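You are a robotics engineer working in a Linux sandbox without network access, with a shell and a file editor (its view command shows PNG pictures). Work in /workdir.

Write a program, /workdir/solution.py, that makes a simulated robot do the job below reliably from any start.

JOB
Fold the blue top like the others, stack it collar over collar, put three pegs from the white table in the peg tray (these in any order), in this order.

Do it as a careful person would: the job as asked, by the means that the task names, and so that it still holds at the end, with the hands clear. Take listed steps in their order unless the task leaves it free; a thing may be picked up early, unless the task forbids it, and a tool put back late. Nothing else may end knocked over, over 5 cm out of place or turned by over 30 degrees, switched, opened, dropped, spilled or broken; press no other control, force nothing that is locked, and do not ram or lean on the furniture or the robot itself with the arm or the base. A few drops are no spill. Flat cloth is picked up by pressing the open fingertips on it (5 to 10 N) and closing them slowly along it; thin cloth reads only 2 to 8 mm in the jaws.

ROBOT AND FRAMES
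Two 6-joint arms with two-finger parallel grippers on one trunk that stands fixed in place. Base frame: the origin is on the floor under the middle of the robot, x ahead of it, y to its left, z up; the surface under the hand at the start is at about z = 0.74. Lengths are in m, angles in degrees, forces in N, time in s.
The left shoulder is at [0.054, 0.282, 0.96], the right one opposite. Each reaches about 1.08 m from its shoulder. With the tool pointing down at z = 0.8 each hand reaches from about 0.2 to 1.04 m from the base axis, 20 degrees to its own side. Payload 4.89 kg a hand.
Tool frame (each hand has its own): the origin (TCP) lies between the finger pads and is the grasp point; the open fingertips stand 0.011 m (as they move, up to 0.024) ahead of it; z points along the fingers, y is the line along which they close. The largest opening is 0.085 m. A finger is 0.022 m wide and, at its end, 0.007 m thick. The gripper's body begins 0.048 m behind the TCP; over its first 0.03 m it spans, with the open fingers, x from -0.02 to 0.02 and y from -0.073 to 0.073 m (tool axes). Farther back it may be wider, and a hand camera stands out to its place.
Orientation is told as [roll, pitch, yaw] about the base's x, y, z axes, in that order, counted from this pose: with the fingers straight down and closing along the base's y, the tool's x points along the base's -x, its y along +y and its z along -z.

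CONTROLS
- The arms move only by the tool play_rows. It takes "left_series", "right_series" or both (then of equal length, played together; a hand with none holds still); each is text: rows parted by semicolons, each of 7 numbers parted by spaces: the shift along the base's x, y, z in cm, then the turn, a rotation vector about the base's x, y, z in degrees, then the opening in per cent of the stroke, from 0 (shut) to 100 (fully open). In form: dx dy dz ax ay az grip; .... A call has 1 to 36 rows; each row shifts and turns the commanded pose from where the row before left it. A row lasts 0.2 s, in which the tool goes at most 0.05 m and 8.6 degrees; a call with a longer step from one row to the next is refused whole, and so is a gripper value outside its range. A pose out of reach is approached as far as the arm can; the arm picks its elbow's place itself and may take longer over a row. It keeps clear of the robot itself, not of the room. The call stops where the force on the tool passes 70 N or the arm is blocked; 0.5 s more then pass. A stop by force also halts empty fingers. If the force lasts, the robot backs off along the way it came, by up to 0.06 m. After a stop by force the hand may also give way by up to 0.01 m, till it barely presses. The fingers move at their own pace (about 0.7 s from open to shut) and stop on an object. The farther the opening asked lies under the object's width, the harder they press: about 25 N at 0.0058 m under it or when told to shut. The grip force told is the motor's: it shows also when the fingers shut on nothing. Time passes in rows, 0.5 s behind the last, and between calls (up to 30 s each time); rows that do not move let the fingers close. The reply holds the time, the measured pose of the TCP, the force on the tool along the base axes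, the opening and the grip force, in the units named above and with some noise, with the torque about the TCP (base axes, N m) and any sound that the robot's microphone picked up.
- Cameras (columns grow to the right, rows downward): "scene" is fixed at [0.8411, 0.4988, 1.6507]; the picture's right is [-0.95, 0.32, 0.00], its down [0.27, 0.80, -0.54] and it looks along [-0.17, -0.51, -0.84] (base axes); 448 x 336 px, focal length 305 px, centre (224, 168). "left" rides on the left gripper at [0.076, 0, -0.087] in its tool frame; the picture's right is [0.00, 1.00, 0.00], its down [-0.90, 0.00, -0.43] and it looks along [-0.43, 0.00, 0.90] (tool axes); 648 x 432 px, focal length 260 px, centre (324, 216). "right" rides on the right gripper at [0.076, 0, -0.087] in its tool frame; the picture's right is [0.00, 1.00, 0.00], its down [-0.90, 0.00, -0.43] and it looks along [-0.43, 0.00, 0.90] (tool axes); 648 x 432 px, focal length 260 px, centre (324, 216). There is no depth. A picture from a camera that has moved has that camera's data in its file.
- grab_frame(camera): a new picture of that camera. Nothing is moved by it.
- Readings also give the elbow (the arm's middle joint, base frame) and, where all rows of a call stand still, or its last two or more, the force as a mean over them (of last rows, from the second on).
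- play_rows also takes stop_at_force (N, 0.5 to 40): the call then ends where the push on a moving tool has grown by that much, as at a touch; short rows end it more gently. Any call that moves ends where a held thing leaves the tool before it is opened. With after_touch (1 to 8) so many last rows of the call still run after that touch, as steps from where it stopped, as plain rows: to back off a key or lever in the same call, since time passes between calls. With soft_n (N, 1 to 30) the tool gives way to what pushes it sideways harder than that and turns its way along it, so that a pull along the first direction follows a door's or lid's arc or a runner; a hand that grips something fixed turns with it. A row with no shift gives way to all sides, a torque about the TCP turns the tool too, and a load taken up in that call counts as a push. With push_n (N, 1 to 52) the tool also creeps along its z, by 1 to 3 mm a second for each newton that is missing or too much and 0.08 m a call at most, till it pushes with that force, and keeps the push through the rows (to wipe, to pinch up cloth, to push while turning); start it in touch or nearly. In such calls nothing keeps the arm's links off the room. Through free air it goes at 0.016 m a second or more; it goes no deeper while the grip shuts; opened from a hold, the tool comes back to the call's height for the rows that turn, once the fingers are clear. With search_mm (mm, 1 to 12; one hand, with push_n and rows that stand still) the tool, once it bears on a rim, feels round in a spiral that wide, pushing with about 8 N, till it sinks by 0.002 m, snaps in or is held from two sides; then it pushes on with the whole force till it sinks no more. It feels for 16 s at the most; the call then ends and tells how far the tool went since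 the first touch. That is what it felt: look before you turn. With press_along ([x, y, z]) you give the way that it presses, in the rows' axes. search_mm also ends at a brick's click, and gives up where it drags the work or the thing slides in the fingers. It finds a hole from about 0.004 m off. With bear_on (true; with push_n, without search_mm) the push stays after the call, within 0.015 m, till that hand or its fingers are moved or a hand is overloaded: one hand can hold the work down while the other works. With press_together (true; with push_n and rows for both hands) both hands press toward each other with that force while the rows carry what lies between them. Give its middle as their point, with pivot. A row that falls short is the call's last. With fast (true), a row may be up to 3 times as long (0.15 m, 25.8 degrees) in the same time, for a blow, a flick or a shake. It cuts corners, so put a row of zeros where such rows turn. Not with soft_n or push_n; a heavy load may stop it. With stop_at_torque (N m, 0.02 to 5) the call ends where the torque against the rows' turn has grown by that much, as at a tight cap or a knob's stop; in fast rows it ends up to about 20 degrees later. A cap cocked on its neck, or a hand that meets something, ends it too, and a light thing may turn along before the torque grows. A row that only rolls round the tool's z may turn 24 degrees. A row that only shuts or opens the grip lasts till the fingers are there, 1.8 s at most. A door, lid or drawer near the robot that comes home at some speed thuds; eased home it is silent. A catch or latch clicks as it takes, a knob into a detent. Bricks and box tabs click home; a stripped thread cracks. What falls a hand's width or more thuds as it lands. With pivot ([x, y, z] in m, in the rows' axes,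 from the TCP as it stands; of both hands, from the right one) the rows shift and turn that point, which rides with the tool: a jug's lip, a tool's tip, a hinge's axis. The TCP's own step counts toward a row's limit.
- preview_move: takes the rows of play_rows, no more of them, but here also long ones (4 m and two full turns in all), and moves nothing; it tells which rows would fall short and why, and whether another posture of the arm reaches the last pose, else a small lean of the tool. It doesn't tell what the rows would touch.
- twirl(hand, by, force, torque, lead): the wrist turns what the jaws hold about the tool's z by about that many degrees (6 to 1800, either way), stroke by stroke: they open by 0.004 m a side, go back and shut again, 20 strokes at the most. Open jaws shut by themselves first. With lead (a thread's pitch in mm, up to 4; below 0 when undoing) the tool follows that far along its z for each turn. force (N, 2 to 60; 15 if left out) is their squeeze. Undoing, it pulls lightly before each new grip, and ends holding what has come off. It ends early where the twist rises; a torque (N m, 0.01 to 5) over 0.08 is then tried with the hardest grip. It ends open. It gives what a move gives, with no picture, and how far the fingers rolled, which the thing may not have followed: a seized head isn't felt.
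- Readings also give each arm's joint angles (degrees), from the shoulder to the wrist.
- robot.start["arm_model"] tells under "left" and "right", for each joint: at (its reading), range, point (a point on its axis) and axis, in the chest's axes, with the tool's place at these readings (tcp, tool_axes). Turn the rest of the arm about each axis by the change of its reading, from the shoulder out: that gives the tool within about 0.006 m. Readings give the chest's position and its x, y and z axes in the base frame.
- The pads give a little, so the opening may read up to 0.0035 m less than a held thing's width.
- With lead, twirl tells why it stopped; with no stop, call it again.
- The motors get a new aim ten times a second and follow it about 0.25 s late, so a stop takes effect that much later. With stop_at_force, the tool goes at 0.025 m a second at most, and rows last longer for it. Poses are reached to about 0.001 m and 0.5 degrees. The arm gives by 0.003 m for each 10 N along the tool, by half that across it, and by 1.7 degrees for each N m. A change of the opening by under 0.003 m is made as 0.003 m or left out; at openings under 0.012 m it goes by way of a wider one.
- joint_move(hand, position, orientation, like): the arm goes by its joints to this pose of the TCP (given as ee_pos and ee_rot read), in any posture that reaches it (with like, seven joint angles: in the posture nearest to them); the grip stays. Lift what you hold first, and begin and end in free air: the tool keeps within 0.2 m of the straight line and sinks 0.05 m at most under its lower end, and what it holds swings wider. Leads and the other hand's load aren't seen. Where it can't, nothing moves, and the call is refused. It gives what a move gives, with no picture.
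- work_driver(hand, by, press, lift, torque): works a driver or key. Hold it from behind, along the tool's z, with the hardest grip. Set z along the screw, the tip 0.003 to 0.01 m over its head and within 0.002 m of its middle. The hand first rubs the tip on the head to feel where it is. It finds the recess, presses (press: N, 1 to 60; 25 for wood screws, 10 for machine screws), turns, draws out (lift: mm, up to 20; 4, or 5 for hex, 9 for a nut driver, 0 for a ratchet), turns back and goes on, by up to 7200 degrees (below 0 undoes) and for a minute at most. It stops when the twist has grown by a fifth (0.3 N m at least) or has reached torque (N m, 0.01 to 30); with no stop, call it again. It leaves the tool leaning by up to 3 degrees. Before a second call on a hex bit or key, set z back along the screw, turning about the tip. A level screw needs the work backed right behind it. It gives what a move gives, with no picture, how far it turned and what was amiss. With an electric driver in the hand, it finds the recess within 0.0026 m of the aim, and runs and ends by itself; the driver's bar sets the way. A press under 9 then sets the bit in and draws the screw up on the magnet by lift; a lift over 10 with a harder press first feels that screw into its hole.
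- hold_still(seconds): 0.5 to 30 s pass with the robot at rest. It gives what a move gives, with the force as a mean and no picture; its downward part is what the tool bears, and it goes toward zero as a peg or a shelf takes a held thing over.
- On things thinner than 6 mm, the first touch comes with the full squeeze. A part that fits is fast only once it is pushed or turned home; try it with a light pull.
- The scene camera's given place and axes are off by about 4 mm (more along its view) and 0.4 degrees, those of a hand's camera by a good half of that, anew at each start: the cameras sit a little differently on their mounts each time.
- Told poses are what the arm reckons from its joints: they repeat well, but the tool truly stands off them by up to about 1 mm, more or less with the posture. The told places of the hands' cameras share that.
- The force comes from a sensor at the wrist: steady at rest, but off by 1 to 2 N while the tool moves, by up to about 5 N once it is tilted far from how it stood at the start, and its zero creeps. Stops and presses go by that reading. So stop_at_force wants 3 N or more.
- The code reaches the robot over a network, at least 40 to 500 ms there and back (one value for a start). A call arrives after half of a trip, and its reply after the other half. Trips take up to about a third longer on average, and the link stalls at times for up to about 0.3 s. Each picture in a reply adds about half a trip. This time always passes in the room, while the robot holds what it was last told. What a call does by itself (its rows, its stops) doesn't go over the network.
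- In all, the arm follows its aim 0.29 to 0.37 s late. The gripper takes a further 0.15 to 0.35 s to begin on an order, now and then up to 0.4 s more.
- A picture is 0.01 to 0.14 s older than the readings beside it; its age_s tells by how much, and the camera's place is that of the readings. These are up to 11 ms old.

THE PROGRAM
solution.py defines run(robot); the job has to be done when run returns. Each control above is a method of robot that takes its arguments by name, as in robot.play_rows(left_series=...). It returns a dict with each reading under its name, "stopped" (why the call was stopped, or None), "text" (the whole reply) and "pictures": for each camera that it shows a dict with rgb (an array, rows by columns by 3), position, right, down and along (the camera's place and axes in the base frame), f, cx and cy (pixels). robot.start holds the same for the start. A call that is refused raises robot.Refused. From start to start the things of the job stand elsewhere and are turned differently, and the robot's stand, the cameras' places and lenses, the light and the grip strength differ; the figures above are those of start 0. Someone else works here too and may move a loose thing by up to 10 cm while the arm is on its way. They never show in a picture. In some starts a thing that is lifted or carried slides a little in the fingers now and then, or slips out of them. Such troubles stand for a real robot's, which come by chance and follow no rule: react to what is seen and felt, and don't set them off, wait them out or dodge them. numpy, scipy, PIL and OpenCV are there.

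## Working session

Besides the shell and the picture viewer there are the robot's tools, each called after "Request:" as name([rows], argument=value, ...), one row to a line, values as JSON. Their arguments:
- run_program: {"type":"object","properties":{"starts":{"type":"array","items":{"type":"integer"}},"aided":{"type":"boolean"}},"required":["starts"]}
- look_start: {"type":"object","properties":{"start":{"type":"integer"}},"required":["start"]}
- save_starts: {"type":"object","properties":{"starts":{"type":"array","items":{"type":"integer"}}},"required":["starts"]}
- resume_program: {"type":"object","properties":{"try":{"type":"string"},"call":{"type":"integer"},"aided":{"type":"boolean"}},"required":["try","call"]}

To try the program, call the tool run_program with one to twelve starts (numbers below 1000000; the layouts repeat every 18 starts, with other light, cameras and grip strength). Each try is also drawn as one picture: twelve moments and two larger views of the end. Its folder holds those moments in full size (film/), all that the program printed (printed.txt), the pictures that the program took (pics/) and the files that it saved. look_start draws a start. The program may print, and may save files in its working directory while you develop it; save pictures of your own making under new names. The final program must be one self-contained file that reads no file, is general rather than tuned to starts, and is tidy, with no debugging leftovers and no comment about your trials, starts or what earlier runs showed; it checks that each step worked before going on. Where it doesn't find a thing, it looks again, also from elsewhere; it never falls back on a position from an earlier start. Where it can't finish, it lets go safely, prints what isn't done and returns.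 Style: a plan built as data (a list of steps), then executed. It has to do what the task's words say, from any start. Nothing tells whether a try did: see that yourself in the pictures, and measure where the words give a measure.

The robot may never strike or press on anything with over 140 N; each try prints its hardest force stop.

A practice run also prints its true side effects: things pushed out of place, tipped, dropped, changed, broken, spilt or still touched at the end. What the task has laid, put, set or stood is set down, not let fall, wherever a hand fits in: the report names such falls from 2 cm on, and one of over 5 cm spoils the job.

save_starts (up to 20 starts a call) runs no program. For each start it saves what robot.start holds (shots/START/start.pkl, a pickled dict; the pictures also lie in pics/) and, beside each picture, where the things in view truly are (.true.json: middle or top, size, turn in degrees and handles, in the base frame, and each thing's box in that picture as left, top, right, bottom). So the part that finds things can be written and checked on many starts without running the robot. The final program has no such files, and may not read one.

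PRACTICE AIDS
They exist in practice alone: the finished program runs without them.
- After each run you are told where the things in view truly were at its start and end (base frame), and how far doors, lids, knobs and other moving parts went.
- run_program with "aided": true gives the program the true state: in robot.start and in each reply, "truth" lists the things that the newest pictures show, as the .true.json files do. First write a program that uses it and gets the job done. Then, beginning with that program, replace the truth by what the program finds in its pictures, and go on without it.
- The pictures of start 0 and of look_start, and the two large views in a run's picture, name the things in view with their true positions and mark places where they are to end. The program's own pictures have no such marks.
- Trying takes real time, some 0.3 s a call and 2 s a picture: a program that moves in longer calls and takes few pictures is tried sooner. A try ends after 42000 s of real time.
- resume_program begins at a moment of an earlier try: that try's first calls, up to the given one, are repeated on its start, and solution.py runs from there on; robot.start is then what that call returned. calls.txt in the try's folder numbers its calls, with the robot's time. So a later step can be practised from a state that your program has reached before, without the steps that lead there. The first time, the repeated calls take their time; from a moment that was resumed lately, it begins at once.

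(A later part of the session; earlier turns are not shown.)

Request:
run_program(starts=[1,19,37,55,73,91,109,127,145,163,181,199], aided=true)

```text
start 1: the program ran to its end; ended at 89 s after 29 calls; force stops 1, the hardest at 70 N; side effects: peg was let fall 3 cm into its place; picture: runs/006_start1/film.png
truly, at the start (base frame, m): blue pyjama top middle [0.548, 0.42, 0.771], its own corners (two of the hem, then the upper outer ends) [[0.503, 0.312, 0.746], [0.591, 0.413, 0.746], [0.559, 0.414, 0.75], [0.461, 0.372, 0.745]], the middle of its top edge [0.557, 0.488, 0.748], 21% lying open; peg middle [0.732, -0.132, 0.748], turned 78.0 degrees; peg middle [0.518, -0.043, 0.748], turned -86.0 degrees; peg middle [0.459, -0.184, 0.748], turned -156.0 degrees; folded pyjama top middle [0.72, -0.38, 0.771], turned -111.0 degrees; folded pyjama top middle [0.715, -0.385, 0.75], turned -113.0 degrees; wash basket middle [0.548, 0.42, 0.767], turned 4.0 degrees; peg tray middle [0.45, -0.461, 0.76], turned 56.0 degrees
truly, at the end (base frame, m): blue pyjama top middle [0.552, 0.006, 0.748], its own corners (two of the hem, then the upper outer ends) [[0.794, 0.141, 0.742], [0.766, -0.124, 0.753], [0.488, -0.174, 0.741], [0.485, 0.224, 0.753]], the middle of its top edge [0.479, 0.017, 0.746], 72% lying open; peg middle [0.474, -0.476, 0.752], turned 142.0 degrees; pot top [0.451, -0.462, 0.744], turned 56.0 degrees; peg middle [0.427, -0.448, 0.752], turned -32.0 degrees
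.2, 0.1, 0.3] F[-0.5, -0.5, -0.4] w0.0084 ff19 | r [0.6748, 0.0107, 0.7652] [0.4, -0.4, 16.3] F[-2.0, -0.4, 8.9] w0.0460 ff2 None
pinched        t=47.9 wall=1004 | l [0.6204, 0.2004, 0.8595] [-0.2, 0.1, 0.3] F[-0.3, -0.7, -0.5] w0.0084 ff19 | r [0.6747, 0.0088, 0.7721] [-0.5, 0.3, 16.0] F[0.0, 0.9, 0.4] w0.0044 ff27 None
lay2           t=54.5 wall=1288 | l [0.5602, 0.2498, 0.98] [0.2, -0.2, -0.2] F[0.4, 0.5, -0.1] w0.0827 ff0 | r [0.6198, -0.1799, 0.9996] [-0.1, 0.1, 0.2] F[0.4, 0.7, 0.0] w0.0040 ff27 None
lay2 ([[0.564, -0.201, 0.752], [0.621, -0.182, 0.972], [0.658, -0.038, 0.741], [0.561, 0.107, 0.741]], [0.695, 0.105, 0.742], 0.29, 1.0)
corner 3
press          t=57.1 wall=1402 | l [0.5639, 0.0927, 0.7632] [-0.4, -0.1, 11.4] F[-0.4, 0.0, 6.3] w0.0455 ff1 | r [0.6198, -0.1789, 0.9996] [-0.1, 0.0, 0.2] F[0.2, 0.5, -0.1] w0.0040 ff26 None
pinched        t=59.7 wall=1534 | l [0.5635, 0.0928, 0.7744] [0.3, 0.2, 11.7] F[0.1, -0.2, -0.2] w0.0035 ff26 | r [0.6199, -0.1789, 0.9996] [-0.1, 0.0, 0.2] F[-0.1, 0.3, -0.1] w0.0040 ff26 None
lay3           t=65.3 wall=1778 | l [0.4093, 0.2498, 0.7801] [-0.1, 0.2, 0.1] F[0.1, -0.1, -0.1] w0.0035 ff26 | r [0.4094, -0.2102, 0.7798] [-0.1, 0.0, -0.3] F[0.3, 0.6, 0.3] w0.0040 ff27 None
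diag           t=68.9 wall=1843 | l [0.5509, 0.1605, 1.1703] [0.2, 2.8, 0.2] F[0.5, 0.1, -0.3] w0.0851 ff0 | r [0.5503, -0.1201, 1.1695] [0.2, 3.2, 0.1] F[-0.2, 0.2, -0.3] w0.0851 ff0 None
diag ([[0.538, -0.082, 0.758], [0.406, -0.232, 0.742], [0.725, -0.115, 0.741], [0.421, 0.272, 0.741]], [0.673, 0.151, 0.742], 0.71, 0.776)
press          t=74.5 wall=1925 | l [0.5355, 0.2029, 0.7642] [-0.1, 0.0, -51.8] F[-0.1, 0.5, 6.6] w0.0449 ff1 | r [0.6887, 0.0097, 0.7646] [-0.3, 0.1, 128.1] F[0.4, 0.6, 6.1] w0.0449 ff1 None
pinched        t=77.2 wall=2064 | l [0.5352, 0.203, 0.7739] [0.1, 0.2, -52.0] F[0.5, -0.6, -0.6] w0.0048 ff4 | r [0.6869, 0.0085, 0.7731] [0.0, -0.4, 128.4] F[0.2, 0.7, -0.5] w0.0035 ff27 None
half span 0.12333265990807138
lay4           t=84.5 wall=2466 | l [0.4202, 0.1429, 0.7747] [0.1, -0.1, -90.2] F[1.4, -0.7, 1.9] w0.0053 ff5 | r [0.4209, -0.1039, 0.7748] [0.1, 0.3, 89.8] F[0.8, 0.6, 1.1] w0.0033 ff27 None
flat           t=88.8 wall=2549 | l [0.5495, 0.1606, 1.1695] [-0.3, 3.1, 0.3] F[0.5, -0.3, -0.2] w0.0851 ff0 | r [0.5495, -0.1207, 1.17] [0.1, 2.9, 0.1] F[-0.2, 0.6, -0.2] w0.0851 ff0 None
flat ([[0.794, 0.141, 0.742], [0.766, -0.124, 0.753], [0.488, -0.174, 0.741], [0.485, 0.224, 0.753]], [0.479, 0.017, 0.746], 0.72, 0.779)

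start 19: the program ran to its end; ended at 121 s after 47 calls; force stops 1, the hardest at 70 N; side effects: peg was let fall 3 cm into its place; picture: runs/006_start19/film.png
truly, at the start (base frame, m): blue pyjama top middle [0.548, 0.42, 0.771], its own corners (two of the hem, then the upper outer ends) [[0.503, 0.312, 0.746], [0.591, 0.413, 0.746], [0.559, 0.414, 0.75], [0.461, 0.372, 0.745]], the middle of its top edge [0.557, 0.488, 0.748], 21% lying open; peg middle [0.732, -0.132, 0.748], turned 78.0 degrees; pot top [0.45, -0.461, 0.744], turned 56.0 degrees; peg middle [0.518, -0.043, 0.748], turned -86.0 degrees; peg middle [0.459, -0.184, 0.748], turned -156.0 degrees; folded pyjama top middle [0.72, -0.38, 0.771], turned -111.0 degrees; folded pyjama top middle [0.715, -0.385, 0.75], turned -113.0 degrees; peg tray middle [0.45, -0.461, 0.76], turned 56.0 degrees; wash basket middle [0.548, 0.42, 0.767], turned 4.0 degrees
truly, at the end (base frame, m): blue pyjama top middle [0.572, 0.02, 0.747], its own corners (two of the hem, then the upper outer ends) [[0.786, 0.074, 0.75], [0.764, -0.062, 0.756], [0.504, -0.222, 0.748], [0.492, 0.269, 0.753]], the middle of its top edge [0.505, 0.015, 0.746], 58% lying open; folded pyjama top middle [0.72, -0.38, 0.771], turned -111.0 degrees; folded pyjama top middle [0.715, -0.385, 0.75], turned -113.0 degrees; wash basket middle [0.551, 0.43, 0.767], turned 2.0 degrees
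 ff4 | r [0.4201, -0.1643, 0.7748] [0.0, -0.2, 90.2] F[1.1, 0.0, 0.4] w0.0041 ff3 None
flat           t=92.0 wall=2539 | l [0.5499, 0.1591, 1.1708] [0.0, 3.0, 0.1] F[-0.2, -0.1, 0.2] w0.0851 ff0 | r [0.5498, -0.1193, 1.1699] [0.1, 3.1, 0.1] F[0.8, -0.2, -0.4] w0.0851 ff0 None
flat ([[0.791, 0.183, 0.744], [0.798, -0.137, 0.742], [0.433, -0.24, 0.746], [0.439, 0.278, 0.754]], [0.497, 0.021, 0.746], 0.81, 0.769)
press          t=95.5 wall=2576 | l [0.7005, 0.1832, 0.7652] [-0.3, 0.0, 0.2] F[-1.3, 0.1, 7.4] w0.0326 ff1 | r [0.7063, -0.147, 0.765] [0.2, 0.1, 0.2] F[0.1, -0.1, 5.6] w0.0326 ff0 None
pinched        t=98.2 wall=2691 | l [0.7003, 0.182, 0.7752] [0.2, 0.2, 0.6] F[-0.2, -1.0, -0.3] w0.0022 ff24 | r [0.707, -0.1454, 0.7754] [0.1, 0.0, 0.7] F[0.4, 1.1, -0.2] w0.0044 ff3 None
fold left 0.16782687106081676 0.15962967015625226 0.04017312893918325
fold right 0.17661507210926097 0.16790729823258466 0.03138492789073903
sleeves        t=107.9 wall=2989 | l [0.5497, 0.1604, 1.17] [0.0, 2.6, 0.1] F[-0.6, -0.4, 0.0] w0.0847 ff0 | r [0.5499, -0.12, 1.1698] [0.0, 2.5, 0.0] F[0.5, -0.2, -0.3] w0.0851 ff0 None
sleeves ([[0.786, 0.074, 0.75], [0.764, -0.062, 0.756], [0.504, -0.222, 0.748], [0.492, 0.269, 0.753]], [0.505, 0.015, 0.746], 0.58, 0.772)
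press          t=111.6 wall=3001 | l [0.7611, 0.1742, 0.7636] [0.0, 0.5, 0.7] F[-0.6, 0.5, 0.7] w0.0326 ff0 | r [0.7682, -0.1293, 0.763] [0.0, 0.4, 0.5] F[0.8, -0.4, -0.1] w0.0314 ff0 None
pinched        t=114.3 wall=3010 | l [0.761, 0.1755, 0.777] [0.1, 0.0, 0.1] F[-0.6, -0.1, 0.2] w0.0000 ff19 | r [0.7678, -0.129, 0.7773] [-0.3, -0.1, 0.3] F[0.6, 0.0, -0.5] w0.0000 ff17 None
press          t=116.1 wall=3017 | l [0.7613, 0.1619, 0.7636] [0.0, -0.1, 0.6] F[-1.3, 0.0, 3.8] w0.0318 ff0 | r [0.7677, -0.1171, 0.7631] [0.1, 0.1, 0.3] F[-0.6, 0.1, 2.2] w0.0318 ff0 None
pinched        t=121.0 wall=3031 | l [0.7613, 0.1635, 0.7757] [0.0, -0.1, 0.2] F[-0.6, -0.1, 0.0] w0.0000 ff19 | r [0.7677, -0.117, 0.7754] [0.0, 0.0, 0.3] F[0.2, -0.1, -0.9] w0.0000 ff18 None
Traceback (most recent call last):
  File "solution.py", line 199, in run
    for f in ([do_hem, do_sleeves] if HEMFIRST else [do_sleeves, do_hem]): f()
                                                                           ~^^
  File "solution.py", line 189, in do_hem
    pinch({h: (e[h], -v*SIDE[h]) for h in SIDE})
    ~~~~~^^^^^^^^^^^^^^^^^^^^^^^^^^^^^^^^^^^^^^^
  File "solution.py", line 144, in pinch
    raise RuntimeError('pinch failed')
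RuntimeError: pinch failed

start 37: the program ran to its end; ended at 127 s after 46 calls; force stops 1, the hardest at 70 N; side effects: pj top is still touched; peg was let fall 4 cm into its place; picture: runs/006_start37/film.png
truly, at the start (base frame, m): blue pyjama top middle [0.548, 0.42, 0.771], its own corners (two of the hem, then the upper outer ends) [[0.503, 0.312, 0.746], [0.591, 0.413, 0.746], [0.559, 0.414, 0.75], [0.461, 0.372, 0.745]], the middle of its top edge [0.557, 0.488, 0.748], 21% lying open; peg middle [0.732, -0.132, 0.748], turned 78.0 degrees; pot top [0.45, -0.461, 0.744], turned 56.0 degrees; peg middle [0.518, -0.043, 0.748], turned -86.0 degrees; peg middle [0.459, -0.184, 0.748], turned -156.0 degrees; wash basket middle [0.548, 0.42, 0.767], turned 4.0 degrees; folded pyjama top middle [0.72, -0.38, 0.771], turned -111.0 degrees; folded pyjama top middle [0.715, -0.385, 0.75], turned -113.0 degrees; peg tray middle [0.45, -0.461, 0.76], turned 56.0 degrees
truly, at the end (base frame, m): blue pyjama top middle [0.556, 0.029, 0.748], its own corners (two of the hem, then the upper outer ends) [[0.785, 0.142, 0.742], [0.767, -0.027, 0.753], [0.486, -0.207, 0.749], [0.5, 0.214, 0.741]], the middle of its top edge [0.481, 0.02, 0.746], 63% lying open; peg middle [0.48, -0.481, 0.752], turned 147.0 degrees; pot top [0.461, -0.468, 0.744], turned 57.0 degrees; peg middle [0.454, -0.466, 0.752], turned -31.0 degrees; peg middle [0.437, -0.455, 0.752], turned -40.0 degrees; folded pyjama top middle [0.72, -0.38, 0.771], turned -111.0 degrees; folded pyjama top middle [0.715, -0.385, 0.75], turned -113.0 degrees; wash basket middle [0.551, 0.43, 0.767], turned 2.0 degrees; peg tray middle [0.461, -0.468, 0.76], turned 57.0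 degrees
3, -0.1114, 0.7757] [0.0, 0.3, 89.9] F[1.1, 0.9, 1.0] w0.0036 ff37 None
flat           t=98.0 wall=2949 | l [0.5489, 0.1606, 1.1692] [-0.2, 3.0, -0.3] F[0.2, -0.3, -0.7] w0.0851 ff0 | r [0.5494, -0.1199, 1.1692] [0.0, 3.3, 0.2] F[-0.2, -0.2, -0.5] w0.0851 ff0 None
flat ([[0.781, 0.18, 0.742], [0.775, -0.132, 0.742], [0.478, -0.205, 0.752], [0.484, 0.217, 0.744]], [0.47, 0.022, 0.746], 0.75, 0.777)
press          t=101.9 wall=2983 | l [0.7514, 0.1583, 0.7618] [-0.1, 0.0, 0.5] F[-0.9, 0.2, 5.3] w0.0583 ff1 | r [0.7458, -0.111, 0.7618] [0.3, -0.3, 0.3] F[-0.3, 0.3, 2.8] w0.0580 ff0 None
pinched        t=105.4 wall=3129 | l [0.7506, 0.1568, 0.7714] [-0.3, -0.2, 0.3] F[0.2, -5.1, -0.5] w0.0029 ff37 | r [0.744, -0.1094, 0.7718] [0.2, 0.0, 0.5] F[0.2, 5.0, -0.5] w0.0040 ff37 None
fold left 0.15597723107634315 0.13297511861787606 0.052022768923656856
fold right 0.15597723107634312 0.13457833157123975 0.052022768923656884
hem            t=115.5 wall=3373 | l [0.5499, 0.1611, 1.1703] [-0.1, 2.7, 0.3] F[0.0, 0.1, -0.5] w0.0851 ff0 | r [0.5496, -0.12, 1.1694] [-0.1, 2.8, 0.1] F[0.3, 0.3, -0.3] w0.0851 ff0 None
hem ([[0.783, 0.121, 0.742], [0.771, -0.046, 0.753], [0.486, -0.207, 0.749], [0.504, 0.21, 0.741]], [0.477, 0.017, 0.746], 0.63, 0.775)
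press          t=119.3 wall=3416 | l [0.6748, 0.163, 0.7615] [-0.2, 0.3, 0.2] F[-1.3, -1.0, 7.7] w0.0583 ff2 | r [0.6799, -0.131, 0.7595] [0.0, 0.3, 0.5] F[-1.2, 0.6, 3.7] w0.0580 ff0 None
pinched        t=122.1 wall=3489 | l [0.6738, 0.164, 0.7699] [0.5, -0.1, 0.2] F[0.1, -0.6, -0.5] w0.0040 ff4 | r [0.6807, -0.131, 0.7725] [0.0, 0.0, 0.0] F[0.6, 0.5, -0.1] w0.0000 ff29 None
press          t=124.1 wall=3535 | l [0.6738, 0.1641, 0.7702] [0.5, -0.1, 0.2] F[-0.4, -0.5, -0.3] w0.0040 ff4 | r [0.6804, -0.1185, 0.7593] [0.0, 0.0, 0.6] F[-0.6, -0.3, 3.2] w0.0583 ff0 None
pinched        t=126.9 wall=3591 | l [0.6739, 0.164, 0.7701] [0.5, -0.1, 0.1] F[-0.2, -0.4, -0.1] w0.0040 ff4 | r [0.6798, -0.1194, 0.7717] [0.0, 0.0, 0.6] F[-0.4, 0.4, -0.4] w0.0000 ff30 None
Traceback (most recent call last):
  File "solution.py", line 199, in run
    for f in ([do_hem, do_sleeves] if HEMFIRST else [do_sleeves, do_hem]): f()
                                                                           ~^^
  File "solution.py", line 196, in do_sleeves
    pinch({h: (e[h], -v*SIDE[h]) for h in SIDE})
    ~~~~~^^^^^^^^^^^^^^^^^^^^^^^^^^^^^^^^^^^^^^^
  File "solution.py", line 144, in pinch
    raise RuntimeError('pinch failed')
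RuntimeError: pinch failed

start 55: the program ran to its end; ended at 117 s after 47 calls; force stops 1, the hardest at 70 N; side effects: peg was let fall 3 cm into its place; picture: runs/006_start55/film.png
truly, at the start (base frame, m): blue pyjama top middle [0.548, 0.42, 0.771], its own corners (two of the hem, then the upper outer ends) [[0.503, 0.312, 0.746], [0.591, 0.413, 0.746], [0.559, 0.414, 0.75], [0.461, 0.372, 0.745]], the middle of its top edge [0.557, 0.488, 0.748], 21% lying open; peg middle [0.732, -0.132, 0.748], turned 78.0 degrees; pot top [0.45, -0.461, 0.744], turned 56.0 degrees; peg middle [0.518, -0.043, 0.748], turned -86.0 degrees; peg middle [0.459, -0.184, 0.748], turned -156.0 degrees; folded pyjama top middle [0.72, -0.38, 0.771], turned -111.0 degrees; folded pyjama top middle [0.715, -0.385, 0.75], turned -113.0 degrees; wash basket middle [0.548, 0.42, 0.767], turned 4.0 degrees; peg tray middle [0.45, -0.461, 0.76], turned 56.0 degrees
truly, at the end (base frame, m): blue pyjama top middle [0.551, 0.021, 0.749], its own corners (two of the hem, then the upper outer ends) [[0.761, 0.071, 0.75], [0.768, -0.038, 0.753], [0.458, -0.231, 0.746], [0.454, 0.276, 0.756]], the middle of its top edge [0.499, 0.02, 0.757], 60% lying open; peg middle [0.624, -0.095, 0.748], turned 31.0 degrees; folded pyjama top middle [0.72, -0.38, 0.771], turned -111.0 degrees; folded pyjama top middle [0.715, -0.385, 0.75], turned -113.0 degrees; wash basket middle [0.551, 0.429, 0.767], turned 2.0 degrees
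1612, 0.7758] [-0.1, -0.1, 90.3] F[0.7, 0.8, -0.6] w0.0035 ff25 None
flat           t=90.0 wall=2667 | l [0.5498, 0.1603, 1.1693] [-0.2, 3.4, 0.2] F[0.0, 0.3, 0.0] w0.0853 ff0 | r [0.5495, -0.1211, 1.1695] [0.1, 2.8, 0.1] F[1.0, 0.4, -0.4] w0.0853 ff0 None
flat ([[0.772, 0.182, 0.742], [0.771, -0.137, 0.742], [0.418, -0.232, 0.745], [0.427, 0.278, 0.758]], [0.494, 0.023, 0.757], 0.77, 0.774)
press          t=93.7 wall=2717 | l [0.7419, 0.1675, 0.7641] [-0.2, -0.3, -0.1] F[0.0, 0.0, 6.2] w0.0447 ff0 | r [0.7408, -0.1217, 0.7633] [0.1, 0.1, -0.2] F[0.0, -0.1, 3.6] w0.0452 ff0 None
pinched        t=96.5 wall=2892 | l [0.7413, 0.1669, 0.7729] [-0.2, 0.0, -0.2] F[0.2, -2.5, -0.4] w0.0040 ff27 | r [0.7408, -0.1212, 0.7741] [0.4, 0.2, 0.0] F[0.4, 3.0, -0.8] w0.0040 ff28 None
fold left 0.15950064199251274 0.1443453512779253 0.04849935800748727
fold right 0.15950064199251274 0.144453999750211 0.04849935800748727
hem            t=106.0 wall=3144 | l [0.5498, 0.1609, 1.1702] [-0.3, 2.9, 0.1] F[-0.6, -0.2, -0.4] w0.0853 ff0 | r [0.5498, -0.1197, 1.1695] [-0.1, 2.7, -0.1] F[-0.2, 0.4, -0.2] w0.0853 ff0 None
hem ([[0.761, 0.071, 0.75], [0.768, -0.038, 0.753], [0.458, -0.231, 0.746], [0.454, 0.276, 0.756]], [0.499, 0.02, 0.757], 0.6, 0.777)
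press          t=109.6 wall=3155 | l [0.7011, 0.1744, 0.7621] [0.2, 0.4, 0.1] F[-0.4, 0.7, 2.0] w0.0452 ff0 | r [0.7032, -0.1353, 0.7617] [0.2, 0.4, -0.1] F[0.4, -0.1, 0.0] w0.0452 ff0 None
pinched        t=112.4 wall=3163 | l [0.7011, 0.1741, 0.7754] [0.1, 0.1, 0.1] F[0.5, -0.2, -0.2] w0.0000 ff20 | r [0.7021, -0.1349, 0.7765] [0.0, 0.3, -0.1] F[0.2, 0.4, -0.8] w0.0000 ff23 None
press          t=114.2 wall=3170 | l [0.7011, 0.1622, 0.762] [-0.1, -0.3, -0.3] F[-0.7, 0.1, 4.5] w0.0452 ff0 | r [0.7028, -0.1223, 0.7614] [-0.3, -0.3, -0.1] F[-0.2, -0.6, 2.6] w0.0452 ff0 None
pinched        t=117.0 wall=3178 | l [0.7005, 0.1628, 0.7731] [0.0, 0.0, -0.3] F[0.5, 0.6, 0.1] w0.0000 ff21 | r [0.7028, -0.1234, 0.7737] [0.1, -0.3, -0.1] F[0.2, 0.2, -0.3] w0.0000 ff23 None
Traceback (most recent call last):
  File "solution.py", line 199, in run
    for f in ([do_hem, do_sleeves] if HEMFIRST else [do_sleeves, do_hem]): f()
                                                                           ~^^
  File "solution.py", line 196, in do_sleeves
    pinch({h: (e[h], -v*SIDE[h]) for h in SIDE})
    ~~~~~^^^^^^^^^^^^^^^^^^^^^^^^^^^^^^^^^^^^^^^
  File "solution.py", line 144, in pinch
    raise RuntimeError('pinch failed')
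RuntimeError: pinch failed

start 73: the program ran to its end; ended at 102 s after 29 calls; force stops 1, the hardest at 70 N; side effects: peg was let fall 3 cm into its place; picture: runs/006_start73/film.png
truly, at the start (base frame, m): blue pyjama top middle [0.548, 0.42, 0.771], its own corners (two of the hem, then the upper outer ends) [[0.503, 0.312, 0.746], [0.591, 0.413, 0.746], [0.559, 0.414, 0.75], [0.461, 0.372, 0.745]], the middle of its top edge [0.557, 0.488, 0.748], 21% lying open; peg middle [0.732, -0.132, 0.748], turned 78.0 degrees; pot top [0.45, -0.461, 0.744], turned 56.0 degrees; peg middle [0.518, -0.043, 0.748], turned -86.0 degrees; peg middle [0.459, -0.184, 0.748], turned -156.0 degrees; wash basket middle [0.548, 0.42, 0.767], turned 4.0 degrees; folded pyjama top middle [0.72, -0.38, 0.771], turned -111.0 degrees; folded pyjama top middle [0.715, -0.385, 0.75], turned -113.0 degrees; peg tray middle [0.45, -0.461, 0.76], turned 56.0 degrees
truly, at the end (base frame, m): blue pyjama top middle [0.562, -0.013, 0.749], its own corners (two of the hem, then the upper outer ends) [[0.808, 0.079, 0.742], [0.772, -0.112, 0.742], [0.537, -0.167, 0.757], [0.516, 0.187, 0.741]], the middle of its top edge [0.487, 0.008, 0.747], 64% lying open; peg middle [0.484, -0.483, 0.752], turned 145.0 degrees; pot top [0.459, -0.467, 0.744], turned 56.0 degrees; peg middle [0.452, -0.464, 0.752], turned -31.0 degrees; peg middle [0.43, -0.449, 0.752], turned -33.0 degrees
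999, 0.8595] [0.2, 0.1, 0.3] F[0.3, -0.1, -0.3] w0.0085 ff16 | r [0.692, 0.0198, 0.7672] [0.2, -0.4, 21.9] F[-0.1, 0.5, 8.7] w0.0316 ff0 None
pinched        t=55.5 wall=1244 | l [0.6201, 0.2, 0.8594] [0.2, 0.2, 0.3] F[0.3, -0.2, -0.3] w0.0085 ff16 | r [0.6907, 0.0185, 0.7732] [-0.3, 0.3, 21.6] F[-0.3, 0.2, -0.2] w0.0054 ff3 None
lay2           t=62.8 wall=1584 | l [0.5596, 0.2492, 0.9801] [0.4, 0.0, -0.2] F[0.2, 0.7, 0.7] w0.0830 ff0 | r [0.6191, -0.1804, 0.9997] [0.1, 0.2, 0.0] F[-0.5, 0.2, 0.1] w0.0027 ff23 None
lay2 ([[0.579, -0.187, 0.762], [0.604, -0.192, 0.969], [0.587, -0.005, 0.741], [0.548, 0.205, 0.748]], [0.654, 0.154, 0.742], 0.35, 0.987)
corner 3
press          t=65.7 wall=1714 | l [0.5505, 0.1974, 0.765] [-0.5, -0.2, 10.3] F[-0.5, 0.3, 6.2] w0.0323 ff0 | r [0.6193, -0.1801, 0.9998] [0.1, 0.2, -0.1] F[0.0, 0.6, -0.2] w0.0027 ff23 None
pinched        t=68.6 wall=1858 | l [0.5492, 0.1976, 0.7755] [0.0, 0.3, 10.5] F[0.2, 0.1, 0.1] w0.0027 ff19 | r [0.6194, -0.18, 0.9997] [0.1, 0.2, -0.1] F[0.0, 0.6, -0.4] w0.0027 ff23 None
lay3           t=74.8 wall=2145 | l [0.4097, 0.2491, 0.7809] [0.2, -0.3, 0.0] F[0.8, -0.1, 0.1] w0.0027 ff18 | r [0.4108, -0.2101, 0.7796] [-0.2, -0.2, 0.0] F[-0.2, 0.2, 0.4] w0.0027 ff23 None
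diag           t=78.6 wall=2219 | l [0.5494, 0.16, 1.1703] [0.1, 3.0, 0.1] F[0.0, 0.1, -0.5] w0.0853 ff0 | r [0.5495, -0.1196, 1.1701] [0.1, 2.8, -0.1] F[-0.1, 0.4, 0.1] w0.0853 ff0 None
diag ([[0.54, -0.101, 0.742], [0.394, -0.221, 0.744], [0.697, -0.088, 0.741], [0.41, 0.263, 0.749]], [0.673, 0.165, 0.742], 0.69, 0.768)
press          t=84.5 wall=2281 | l [0.5365, 0.2096, 0.7655] [0.1, 0.0, -50.7] F[-1.2, 0.1, 8.8] w0.0320 ff1 | r [0.6793, 0.0334, 0.7659] [0.0, 0.4, 129.3] F[-0.7, -0.5, 5.5] w0.0320 ff0 None
pinched        t=88.1 wall=2480 | l [0.5352, 0.2091, 0.7745] [-0.3, 0.1, -50.8] F[0.1, -0.1, 0.0] w0.0020 ff22 | r [0.6783, 0.0333, 0.775] [-0.2, 0.0, 129.5] F[-0.5, 0.4, -0.2] w0.0031 ff23 None
half span 0.1133396444321227
lay4           t=96.3 wall=2838 | l [0.4207, 0.1337, 0.7757] [-0.1, 0.0, -90.1] F[0.9, 0.1, 0.7] w0.0020 ff22 | r [0.4207, -0.0938, 0.7763] [0.0, -0.1, 89.7] F[0.5, 0.7, 1.6] w0.0031 ff23 None
flat           t=100.9 wall=2935 | l [0.5495, 0.1607, 1.1702] [0.3, 3.2, 0.1] F[0.4, 0.3, -0.4] w0.0853 ff0 | r [0.5492, -0.12, 1.1694] [0.3, 3.0, 0.0] F[-0.2, 0.3, 0.3] w0.0853 ff0 None
flat ([[0.808, 0.079, 0.742], [0.772, -0.112, 0.742], [0.537, -0.167, 0.757], [0.516, 0.187, 0.741]], [0.487, 0.008, 0.747], 0.64, 0.779)

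start 91: the program ran to its end; ended at 141 s after 47 calls; force stops 0; side effects: none; picture: runs/006_start91/film.png
truly, at the start (base frame, m): blue pyjama top middle [0.548, 0.42, 0.771], its own corners (two of the hem, then the upper outer ends) [[0.503, 0.312, 0.746], [0.591, 0.413, 0.746], [0.559, 0.414, 0.75], [0.461, 0.372, 0.745]], the middle of its top edge [0.557, 0.488, 0.748], 21% lying open; peg middle [0.732, -0.132, 0.748], turned 78.0 degrees; pot top [0.45, -0.461, 0.744], turned 56.0 degrees; peg middle [0.518, -0.043, 0.748], turned -86.0 degrees; peg middle [0.459, -0.184, 0.748], turned -156.0 degrees; folded pyjama top middle [0.72, -0.38, 0.771], turned -111.0 degrees; folded pyjama top middle [0.715, -0.385, 0.75], turned -113.0 degrees; wash basket middle [0.548, 0.42, 0.767], turned 4.0 degrees; peg tray middle [0.45, -0.461, 0.76], turned 56.0 degrees
truly, at the end (base frame, m): blue pyjama top middle [0.549, 0.027, 0.747], its own corners (two of the hem, then the upper outer ends) [[0.769, 0.129, 0.742], [0.746, -0.038, 0.761], [0.482, -0.227, 0.754], [0.48, 0.267, 0.748]], the middle of its top edge [0.504, 0.014, 0.746], 59% lying open; peg middle [0.476, -0.481, 0.752], turned 146.0 degrees; pot top [0.464, -0.469, 0.744], turned 57.0 degrees; peg middle [0.456, -0.468, 0.752], turned -38.0 degrees; peg middle [0.432, -0.456, 0.753], turned -126.0 degrees; folded pyjama top middle [0.72, -0.38, 0.771], turned -111.0 degrees; folded pyjama top middle [0.715, -0.385, 0.75], turned -113.0 degrees; wash basket middle [0.551, 0.43, 0.767], turned 2.0 degrees
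0.1609, 0.775] [-0.3, 0.0, 90.3] F[-0.3, 0.6, 0.4] w0.0040 ff26 None
flat           t=106.0 wall=3182 | l [0.5502, 0.1606, 1.1706] [0.2, 3.1, 0.0] F[-0.3, 0.4, 0.0] w0.0853 ff0 | r [0.5494, -0.1203, 1.1692] [0.0, 3.0, -0.2] F[-0.8, -0.5, -0.2] w0.0853 ff0 None
flat ([[0.756, 0.189, 0.742], [0.764, -0.132, 0.746], [0.413, -0.237, 0.753], [0.428, 0.276, 0.747]], [0.495, 0.021, 0.746], 0.76, 0.771)
press          t=110.3 wall=3207 | l [0.6945, 0.1728, 0.7607] [-0.3, -0.2, 1.8] F[-0.7, -0.2, 4.5] w0.0583 ff1 | r [0.7059, -0.1213, 0.7615] [0.4, 0.1, 1.5] F[-0.7, -0.6, 4.1] w0.0580 ff1 None
pinched        t=113.2 wall=3311 | l [0.6934, 0.172, 0.771] [-0.1, -0.1, 1.7] F[0.2, -4.8, -0.1] w0.0040 ff26 | r [0.7061, -0.1199, 0.7712] [-0.1, -0.2, 1.7] F[-0.9, 5.0, 0.1] w0.0065 ff3 None
fold left 0.1676962268937132 0.14532671419461676 0.040303773106286814
fold right 0.16911095579211657 0.1478266565683412 0.03888904420788343
sleeves        t=125.7 wall=3585 | l [0.5502, 0.1598, 1.1695] [0.0, 2.8, 0.2] F[-0.2, 0.0, -0.3] w0.0853 ff0 | r [0.55, -0.1195, 1.1706] [0.0, 2.7, 0.0] F[-0.5, -0.4, 0.4] w0.0853 ff0 None
sleeves ([[0.767, 0.106, 0.748], [0.744, -0.041, 0.761], [0.482, -0.227, 0.754], [0.481, 0.266, 0.748]], [0.504, 0.014, 0.746], 0.57, 0.78)
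press          t=130.3 wall=3612 | l [0.7266, 0.167, 0.7591] [-0.2, 0.4, 1.5] F[-0.8, -0.1, 2.3] w0.0583 ff0 | r [0.7336, -0.1113, 0.7593] [0.0, 0.1, 1.5] F[1.0, -1.1, 3.2] w0.0583 ff0 None
pinched        t=134.2 wall=3648 | l [0.7262, 0.1673, 0.7736] [-0.1, 0.1, 1.5] F[-0.2, 0.0, 0.0] w0.0000 ff21 | r [0.7336, -0.1125, 0.7727] [0.0, -0.1, 1.5] F[-0.6, -0.3, 0.1] w0.0000 ff21 None
press          t=136.9 wall=3673 | l [0.7276, 0.1545, 0.7613] [-0.2, -0.6, 1.7] F[-1.2, 0.1, 6.2] w0.0583 ff1 | r [0.7324, -0.0999, 0.7593] [0.0, 0.0, 1.9] F[0.2, -1.0, 2.8] w0.0583 ff0 None
pinched        t=139.9 wall=3738 | l [0.7265, 0.1557, 0.7693] [0.2, 0.4, 1.8] F[-0.2, -0.2, 0.0] w0.0000 ff20 | r [0.7327, -0.1002, 0.7717] [0.0, 0.0, 1.5] F[-0.7, 0.5, 0.3] w0.0000 ff21 None
Traceback (most recent call last):
  File "solution.py", line 199, in run
    for f in ([do_hem, do_sleeves] if HEMFIRST else [do_sleeves, do_hem]): f()
                                                                           ~^^
  File "solution.py", line 189, in do_hem
    pinch({h: (e[h], -v*SIDE[h]) for h in SIDE})
    ~~~~~^^^^^^^^^^^^^^^^^^^^^^^^^^^^^^^^^^^^^^^
  File "solution.py", line 144, in pinch
    raise RuntimeError('pinch failed')
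RuntimeError: pinch failed

start 109: the program ran to its end; ended at 94 s after 29 calls; force stops 1, the hardest at 70 N; side effects: peg was let fall 3 cm into its place; picture: runs/006_start109/film.png
truly, at the start (base frame, m): blue pyjama top middle [0.548, 0.42, 0.771], its own corners (two of the hem, then the upper outer ends) [[0.503, 0.312, 0.746], [0.591, 0.413, 0.746], [0.559, 0.414, 0.75], [0.461, 0.372, 0.745]], the middle of its top edge [0.557, 0.488, 0.748], 21% lying open; peg middle [0.732, -0.132, 0.748], turned 78.0 degrees; pot top [0.45, -0.461, 0.744], turned 56.0 degrees; peg middle [0.518, -0.043, 0.748], turned -86.0 degrees; peg middle [0.459, -0.184, 0.748], turned -156.0 degrees; folded pyjama top middle [0.72, -0.38, 0.771], turned -111.0 degrees; folded pyjama top middle [0.715, -0.385, 0.75], turned -113.0 degrees; peg tray middle [0.45, -0.461, 0.76], turned 56.0 degrees; wash basket middle [0.548, 0.42, 0.767], turned 4.0 degrees
truly, at the end (base frame, m): blue pyjama top middle [0.526, 0.051, 0.752], its own corners (two of the hem, then the upper outer ends) [[0.735, 0.099, 0.757], [0.762, 0.029, 0.742], [0.432, -0.151, 0.748], [0.427, 0.108, 0.751]], the middle of its top edge [0.456, 0.061, 0.764], 45% lying open; peg middle [0.484, -0.475, 0.752], turned 147.0 degrees; pot top [0.461, -0.467, 0.744], turned 56.0 degrees; peg middle [0.454, -0.462, 0.752], turned -35.0 degrees; peg middle [0.432, -0.449, 0.752], turned -34.0 degrees
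.0, -0.3, 0.3] F[0.1, -0.3, -0.4] w0.0079 ff28 | r [0.6741, 0.0111, 0.7644] [0.2, 0.0, 15.8] F[-1.3, -0.5, 7.1] w0.0451 ff1 None
pinched        t=49.3 wall=1108 | l [0.6198, 0.2004, 0.86] [-0.1, -0.3, 0.3] F[0.4, -0.6, -0.5] w0.0079 ff28 | r [0.6739, 0.0107, 0.7722] [0.2, 0.1, 16.3] F[0.1, 0.8, -0.2] w0.0043 ff36 None
lay2           t=56.0 wall=1447 | l [0.5605, 0.2495, 0.9802] [0.2, 0.2, -0.2] F[-0.1, 0.3, -0.6] w0.0852 ff0 | r [0.62, -0.1799, 0.9999] [-0.2, 0.1, -0.2] F[0.1, 0.1, -0.5] w0.0043 ff35 None
lay2 ([[0.541, -0.156, 0.745], [0.621, -0.183, 0.97], [0.654, -0.091, 0.741], [0.615, 0.079, 0.741]], [0.679, 0.088, 0.745], 0.29, 1.007)
corner 3
press          t=58.8 wall=1605 | l [0.6159, 0.0654, 0.7669] [0.2, 0.0, 1.1] F[-2.7, 2.4, 15.4] w0.0451 ff3 | r [0.6196, -0.1798, 1.0001] [-0.2, 0.1, -0.2] F[0.3, 0.3, -0.5] w0.0043 ff35 None
pinched        t=62.8 wall=2146 | l [0.6154, 0.0641, 0.7711] [-0.1, -0.2, 1.3] F[0.9, -0.6, 3.0] w0.0084 ff31 | r [0.6198, -0.1798, 0.9998] [-0.2, 0.1, -0.2] F[0.2, 0.5, -0.5] w0.0043 ff35 None
lay3           t=68.6 wall=2583 | l [0.4109, 0.2429, 0.7803] [-2.0, 0.2, -0.1] F[1.3, -28.3, 0.2] w0.0091 ff35 | r [0.4106, -0.2023, 0.7811] [1.4, -0.2, 0.6] F[-0.4, 28.3, -0.2] w0.0053 ff39 None
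diag           t=72.2 wall=2681 | l [0.5491, 0.1673, 1.1686] [1.9, 3.1, 0.0] F[0.5, 0.2, 0.0] w0.0847 ff0 | r [0.5493, -0.1278, 1.1685] [-1.4, 3.1, -0.6] F[0.3, -0.1, -0.4] w0.0847 ff0 None
diag ([[0.503, -0.051, 0.742], [0.45, -0.188, 0.756], [0.626, 0.039, 0.742], [0.414, 0.208, 0.741]], [0.476, 0.234, 0.749], 0.47, 0.777)
press          t=78.3 wall=2790 | l [0.4354, 0.2081, 0.7655] [-0.3, -0.2, -38.5] F[-1.6, 0.0, 13.7] w0.0444 ff3 | r [0.5422, 0.1269, 0.7647] [-0.3, -0.3, 141.5] F[0.0, 0.1, 9.3] w0.0444 ff2 None
pinched        t=81.1 wall=3022 | l [0.4357, 0.21, 0.7706] [0.5, 0.0, -38.8] F[0.9, -0.2, 1.2] w0.0077 ff40 | r [0.5413, 0.1243, 0.7721] [0.0, 0.2, 141.5] F[0.3, 0.6, 0.5] w0.0053 ff4 None
half span 0.06800386018455129
lay4           t=89.1 wall=3499 | l [0.4212, 0.0888, 0.7764] [-0.2, -0.1, -89.9] F[1.6, 0.4, 2.4] w0.0077 ff40 | r [0.421, -0.0476, 0.7748] [-0.1, 0.0, 90.2] F[0.6, 0.4, 1.2] w0.0036 ff45 None
flat           t=93.5 wall=3564 | l [0.5495, 0.1599, 1.1695] [0.2, 3.2, 0.2] F[-0.2, 0.2, -0.5] w0.0847 ff0 | r [0.5496, -0.12, 1.1702] [0.3, 3.3, -0.2] F[-0.2, 0.1, -0.5] w0.0847 ff0 None
flat ([[0.735, 0.099, 0.757], [0.762, 0.029, 0.742], [0.432, -0.151, 0.748], [0.427, 0.108, 0.751]], [0.456, 0.061, 0.764], 0.45, 0.789)

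start 127: the program ran to its end; ended at 132 s after 47 calls; force stops 2, the hardest at 70 N; side effects: peg was let fall 2 cm into its place; peg was let fall 3 cm into its place; picture: runs/006_start127/film.png
truly, at the start (base frame, m): blue pyjama top middle [0.548, 0.42, 0.771], its own corners (two of the hem, then the upper outer ends) [[0.503, 0.312, 0.746], [0.591, 0.413, 0.746], [0.559, 0.414, 0.75], [0.461, 0.372, 0.745]], the middle of its top edge [0.557, 0.488, 0.748], 21% lying open; peg middle [0.732, -0.132, 0.748], turned 78.0 degrees; peg middle [0.518, -0.043, 0.748], turned -86.0 degrees; peg middle [0.459, -0.184, 0.748], turned -156.0 degrees; folded pyjama top middle [0.72, -0.38, 0.771], turned -111.0 degrees; folded pyjama top middle [0.715, -0.385, 0.75], turned -113.0 degrees; wash basket middle [0.548, 0.42, 0.767], turned 4.0 degrees; peg tray middle [0.45, -0.461, 0.76], turned 56.0 degrees
truly, at the end (base frame, m): blue pyjama top middle [0.567, 0.022, 0.747], its own corners (two of the hem, then the upper outer ends) [[0.792, 0.077, 0.753], [0.796, -0.016, 0.761], [0.48, -0.231, 0.748], [0.466, 0.277, 0.753]], the middle of its top edge [0.498, 0.019, 0.746], 63% lying open; peg middle [0.482, -0.483, 0.752], turned 139.0 degrees; peg middle [0.451, -0.463, 0.752], turned -34.0 degrees; peg middle [0.43, -0.453, 0.752], turned -33.0 degrees; folded pyjama top middle [0.72, -0.38, 0.771], turned -111.0 degrees; folded pyjama top middle [0.715, -0.385, 0.75], turned -113.0 degrees; wash basket middle [0.55, 0.429, 0.767], turned 2.0 degrees; peg tray middle [0.457, -0.466, 0.76], turned 56.0 degrees
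0.0] F[0.6, -0.6, 0.9] w0.0036 ff23 | r [0.4193, -0.1654, 0.7758] [0.0, 0.4, 90.0] F[0.5, 0.9, 0.2] w0.0040 ff3 None
flat           t=94.3 wall=2701 | l [0.5496, 0.1601, 1.1704] [0.1, 3.1, 0.0] F[-0.2, 0.2, -0.8] w0.0847 ff0 | r [0.5497, -0.1193, 1.1695] [0.2, 2.9, 0.0] F[-0.2, -0.1, -0.2] w0.0851 ff0 None
flat ([[0.792, 0.187, 0.742], [0.797, -0.143, 0.751], [0.427, -0.241, 0.749], [0.42, 0.28, 0.752]], [0.493, 0.022, 0.746], 0.82, 0.771)
press          t=98.0 wall=2747 | l [0.762, 0.1795, 0.7654] [0.0, 0.1, 0.0] F[-0.7, 0.4, 6.6] w0.0319 ff0 | r [0.767, -0.1358, 0.7646] [-0.1, 0.0, 0.0] F[-1.0, -0.2, 4.8] w0.0325 ff1 None
pinched        t=108.4 wall=3204 | l [0.7616, 0.1781, 0.7746] [0.3, -0.2, -0.1] F[0.1, -0.9, -0.6] w0.0032 ff23 | r [0.7671, -0.1341, 0.7758] [0.1, 0.1, 0.1] F[0.1, 1.4, -0.1] w0.0025 ff23 None
fold left 0.165 0.15610000000000002 0.043
fold right 0.16499999999999998 0.1563 0.043000000000000024
hem            t=120.0 wall=3482 | l [0.5503, 0.1604, 1.1703] [-0.1, 3.0, 0.0] F[0.7, 0.0, 0.0] w0.0847 ff0 | r [0.549, -0.1191, 1.1692] [-0.4, 2.9, 0.1] F[0.2, -0.2, -0.6] w0.0851 ff0 None
hem ([[0.792, 0.077, 0.753], [0.796, -0.016, 0.761], [0.48, -0.231, 0.748], [0.466, 0.277, 0.753]], [0.498, 0.019, 0.746], 0.63, 0.772)
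press          t=124.4 wall=3494 | l [0.6991, 0.1893, 0.7633] [0.0, 0.2, 0.0] F[0.1, 0.1, 0.4] w0.0325 ff0 | r [0.6991, -0.1463, 0.7643] [0.4, 0.2, 0.1] F[0.0, 0.3, 0.2] w0.0319 ff0 None
pinched        t=127.1 wall=3501 | l [0.6993, 0.1887, 0.7786] [0.0, 0.2, 0.0] F[-0.2, 0.1, -0.2] w0.0000 ff19 | r [0.6995, -0.1452, 0.7773] [0.1, -0.2, -0.2] F[0.0, 0.2, 0.3] w0.0000 ff19 None
press          t=129.1 wall=3508 | l [0.6992, 0.1766, 0.7634] [0.0, -0.5, 0.0] F[-0.8, 0.1, 4.3] w0.0319 ff0 | r [0.6982, -0.133, 0.7626] [-0.3, 0.1, -0.1] F[-0.3, -0.4, 2.0] w0.0319 ff0 None
pinched        t=131.8 wall=3516 | l [0.6982, 0.177, 0.7746] [0.0, 0.4, 0.0] F[-0.1, 0.3, 0.2] w0.0000 ff18 | r [0.6997, -0.133, 0.7762] [-0.1, 0.0, -0.1] F[-0.1, 0.4, -0.3] w0.0000 ff18 None
Traceback (most recent call last):
  File "solution.py", line 199, in run
    for f in ([do_hem, do_sleeves] if HEMFIRST else [do_sleeves, do_hem]): f()
                                                                           ~^^
  File "solution.py", line 196, in do_sleeves
    pinch({h: (e[h], -v*SIDE[h]) for h in SIDE})
    ~~~~~^^^^^^^^^^^^^^^^^^^^^^^^^^^^^^^^^^^^^^^
  File "solution.py", line 144, in pinch
    raise RuntimeError('pinch failed')
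RuntimeError: pinch failed

start 145: the program ran to its end; ended at 137 s after 47 calls; force stops 1, the hardest at 70 N; side effects: pj top is still touched; peg was let fall 3 cm into its place; picture: runs/006_start145/film.png
truly, at the start (base frame, m): blue pyjama top middle [0.548, 0.42, 0.771], its own corners (two of the hem, then the upper outer ends) [[0.503, 0.312, 0.746], [0.591, 0.413, 0.746], [0.559, 0.414, 0.75], [0.461, 0.372, 0.745]], the middle of its top edge [0.557, 0.488, 0.748], 21% lying open; peg middle [0.732, -0.132, 0.748], turned 78.0 degrees; pot top [0.45, -0.461, 0.744], turned 56.0 degrees; peg middle [0.518, -0.043, 0.748], turned -86.0 degrees; peg middle [0.459, -0.184, 0.748], turned -156.0 degrees; folded pyjama top middle [0.72, -0.38, 0.771], turned -111.0 degrees; folded pyjama top middle [0.715, -0.385, 0.75], turned -113.0 degrees; wash basket middle [0.548, 0.42, 0.767], turned 4.0 degrees; peg tray middle [0.45, -0.461, 0.76], turned 56.0 degrees
truly, at the end (base frame, m): blue pyjama top middle [0.553, 0.033, 0.748], its own corners (two of the hem, then the upper outer ends) [[0.762, 0.145, 0.757], [0.749, -0.035, 0.75], [0.5, -0.205, 0.744], [0.517, 0.211, 0.75]], the middle of its top edge [0.485, 0.013, 0.746], 56% lying open; peg middle [0.484, -0.48, 0.752], turned 147.0 degrees; pot top [0.462, -0.468, 0.744], turned 56.0 degrees; peg middle [0.455, -0.466, 0.752], turned -25.0 degrees; folded pyjama top middle [0.72, -0.38, 0.771], turned -111.0 degrees; folded pyjama top middle [0.715, -0.385, 0.75], turned -113.0 degrees; wash basket middle [0.551, 0.429, 0.767], turned 2.0 degrees
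 | r [0.4203, -0.1096, 0.7764] [0.3, 0.0, 90.1] F[1.1, 0.8, 1.3] w0.0041 ff30 None
flat           t=99.5 wall=2888 | l [0.5498, 0.1598, 1.1701] [-0.1, 3.1, -0.1] F[-0.7, 0.0, 0.5] w0.0847 ff0 | r [0.5502, -0.12, 1.1694] [-0.2, 3.2, -0.3] F[0.3, -0.2, -0.2] w0.0853 ff0 None
flat ([[0.767, 0.196, 0.742], [0.784, -0.123, 0.751], [0.47, -0.208, 0.746], [0.495, 0.225, 0.75]], [0.472, 0.021, 0.746], 0.75, 0.779)
press          t=104.3 wall=2935 | l [0.6694, 0.1791, 0.7606] [-0.3, 0.2, 3.0] F[-1.6, 0.3, 5.7] w0.0585 ff0 | r [0.6885, -0.119, 0.761] [0.4, -0.4, 3.0] F[0.4, -0.2, 4.7] w0.0585 ff0 None
pinched        t=108.0 wall=3089 | l [0.6692, 0.1795, 0.772] [0.4, -0.2, 2.8] F[-1.2, -0.1, 0.4] w0.0017 ff30 | r [0.6887, -0.1194, 0.7713] [-0.2, 0.0, 3.2] F[0.0, 0.5, 0.0] w0.0051 ff6 None
fold left 0.1692352681585552 0.14823563982763346 0.03876473184144481
fold right 0.1721552313709619 0.15096519616317713 0.03584476862903811
sleeves        t=120.2 wall=3358 | l [0.5493, 0.1599, 1.1692] [0.0, 3.1, 0.0] F[-0.8, 0.4, -0.5] w0.0853 ff0 | r [0.5497, -0.1198, 1.1705] [-0.1, 2.9, 0.1] F[0.2, 0.7, 0.5] w0.0853 ff0 None
sleeves ([[0.76, 0.098, 0.754], [0.736, -0.064, 0.758], [0.495, -0.206, 0.745], [0.521, 0.208, 0.75]], [0.483, 0.011, 0.746], 0.55, 0.775)
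press          t=125.1 wall=3404 | l [0.739, 0.1737, 0.7602] [-0.4, 0.1, 2.6] F[-0.8, 0.4, 0.6] w0.0581 ff0 | r [0.7532, -0.1038, 0.7592] [0.0, 0.1, 2.8] F[-0.1, 0.7, 2.9] w0.0581 ff0 None
pinched        t=128.2 wall=3477 | l [0.7379, 0.1737, 0.7731] [0.3, 0.0, 3.0] F[-0.8, 0.5, -0.5] w0.0000 ff24 | r [0.7526, -0.1032, 0.7734] [0.0, 0.0, 3.1] F[0.3, 0.4, 0.0] w0.0000 ff24 None
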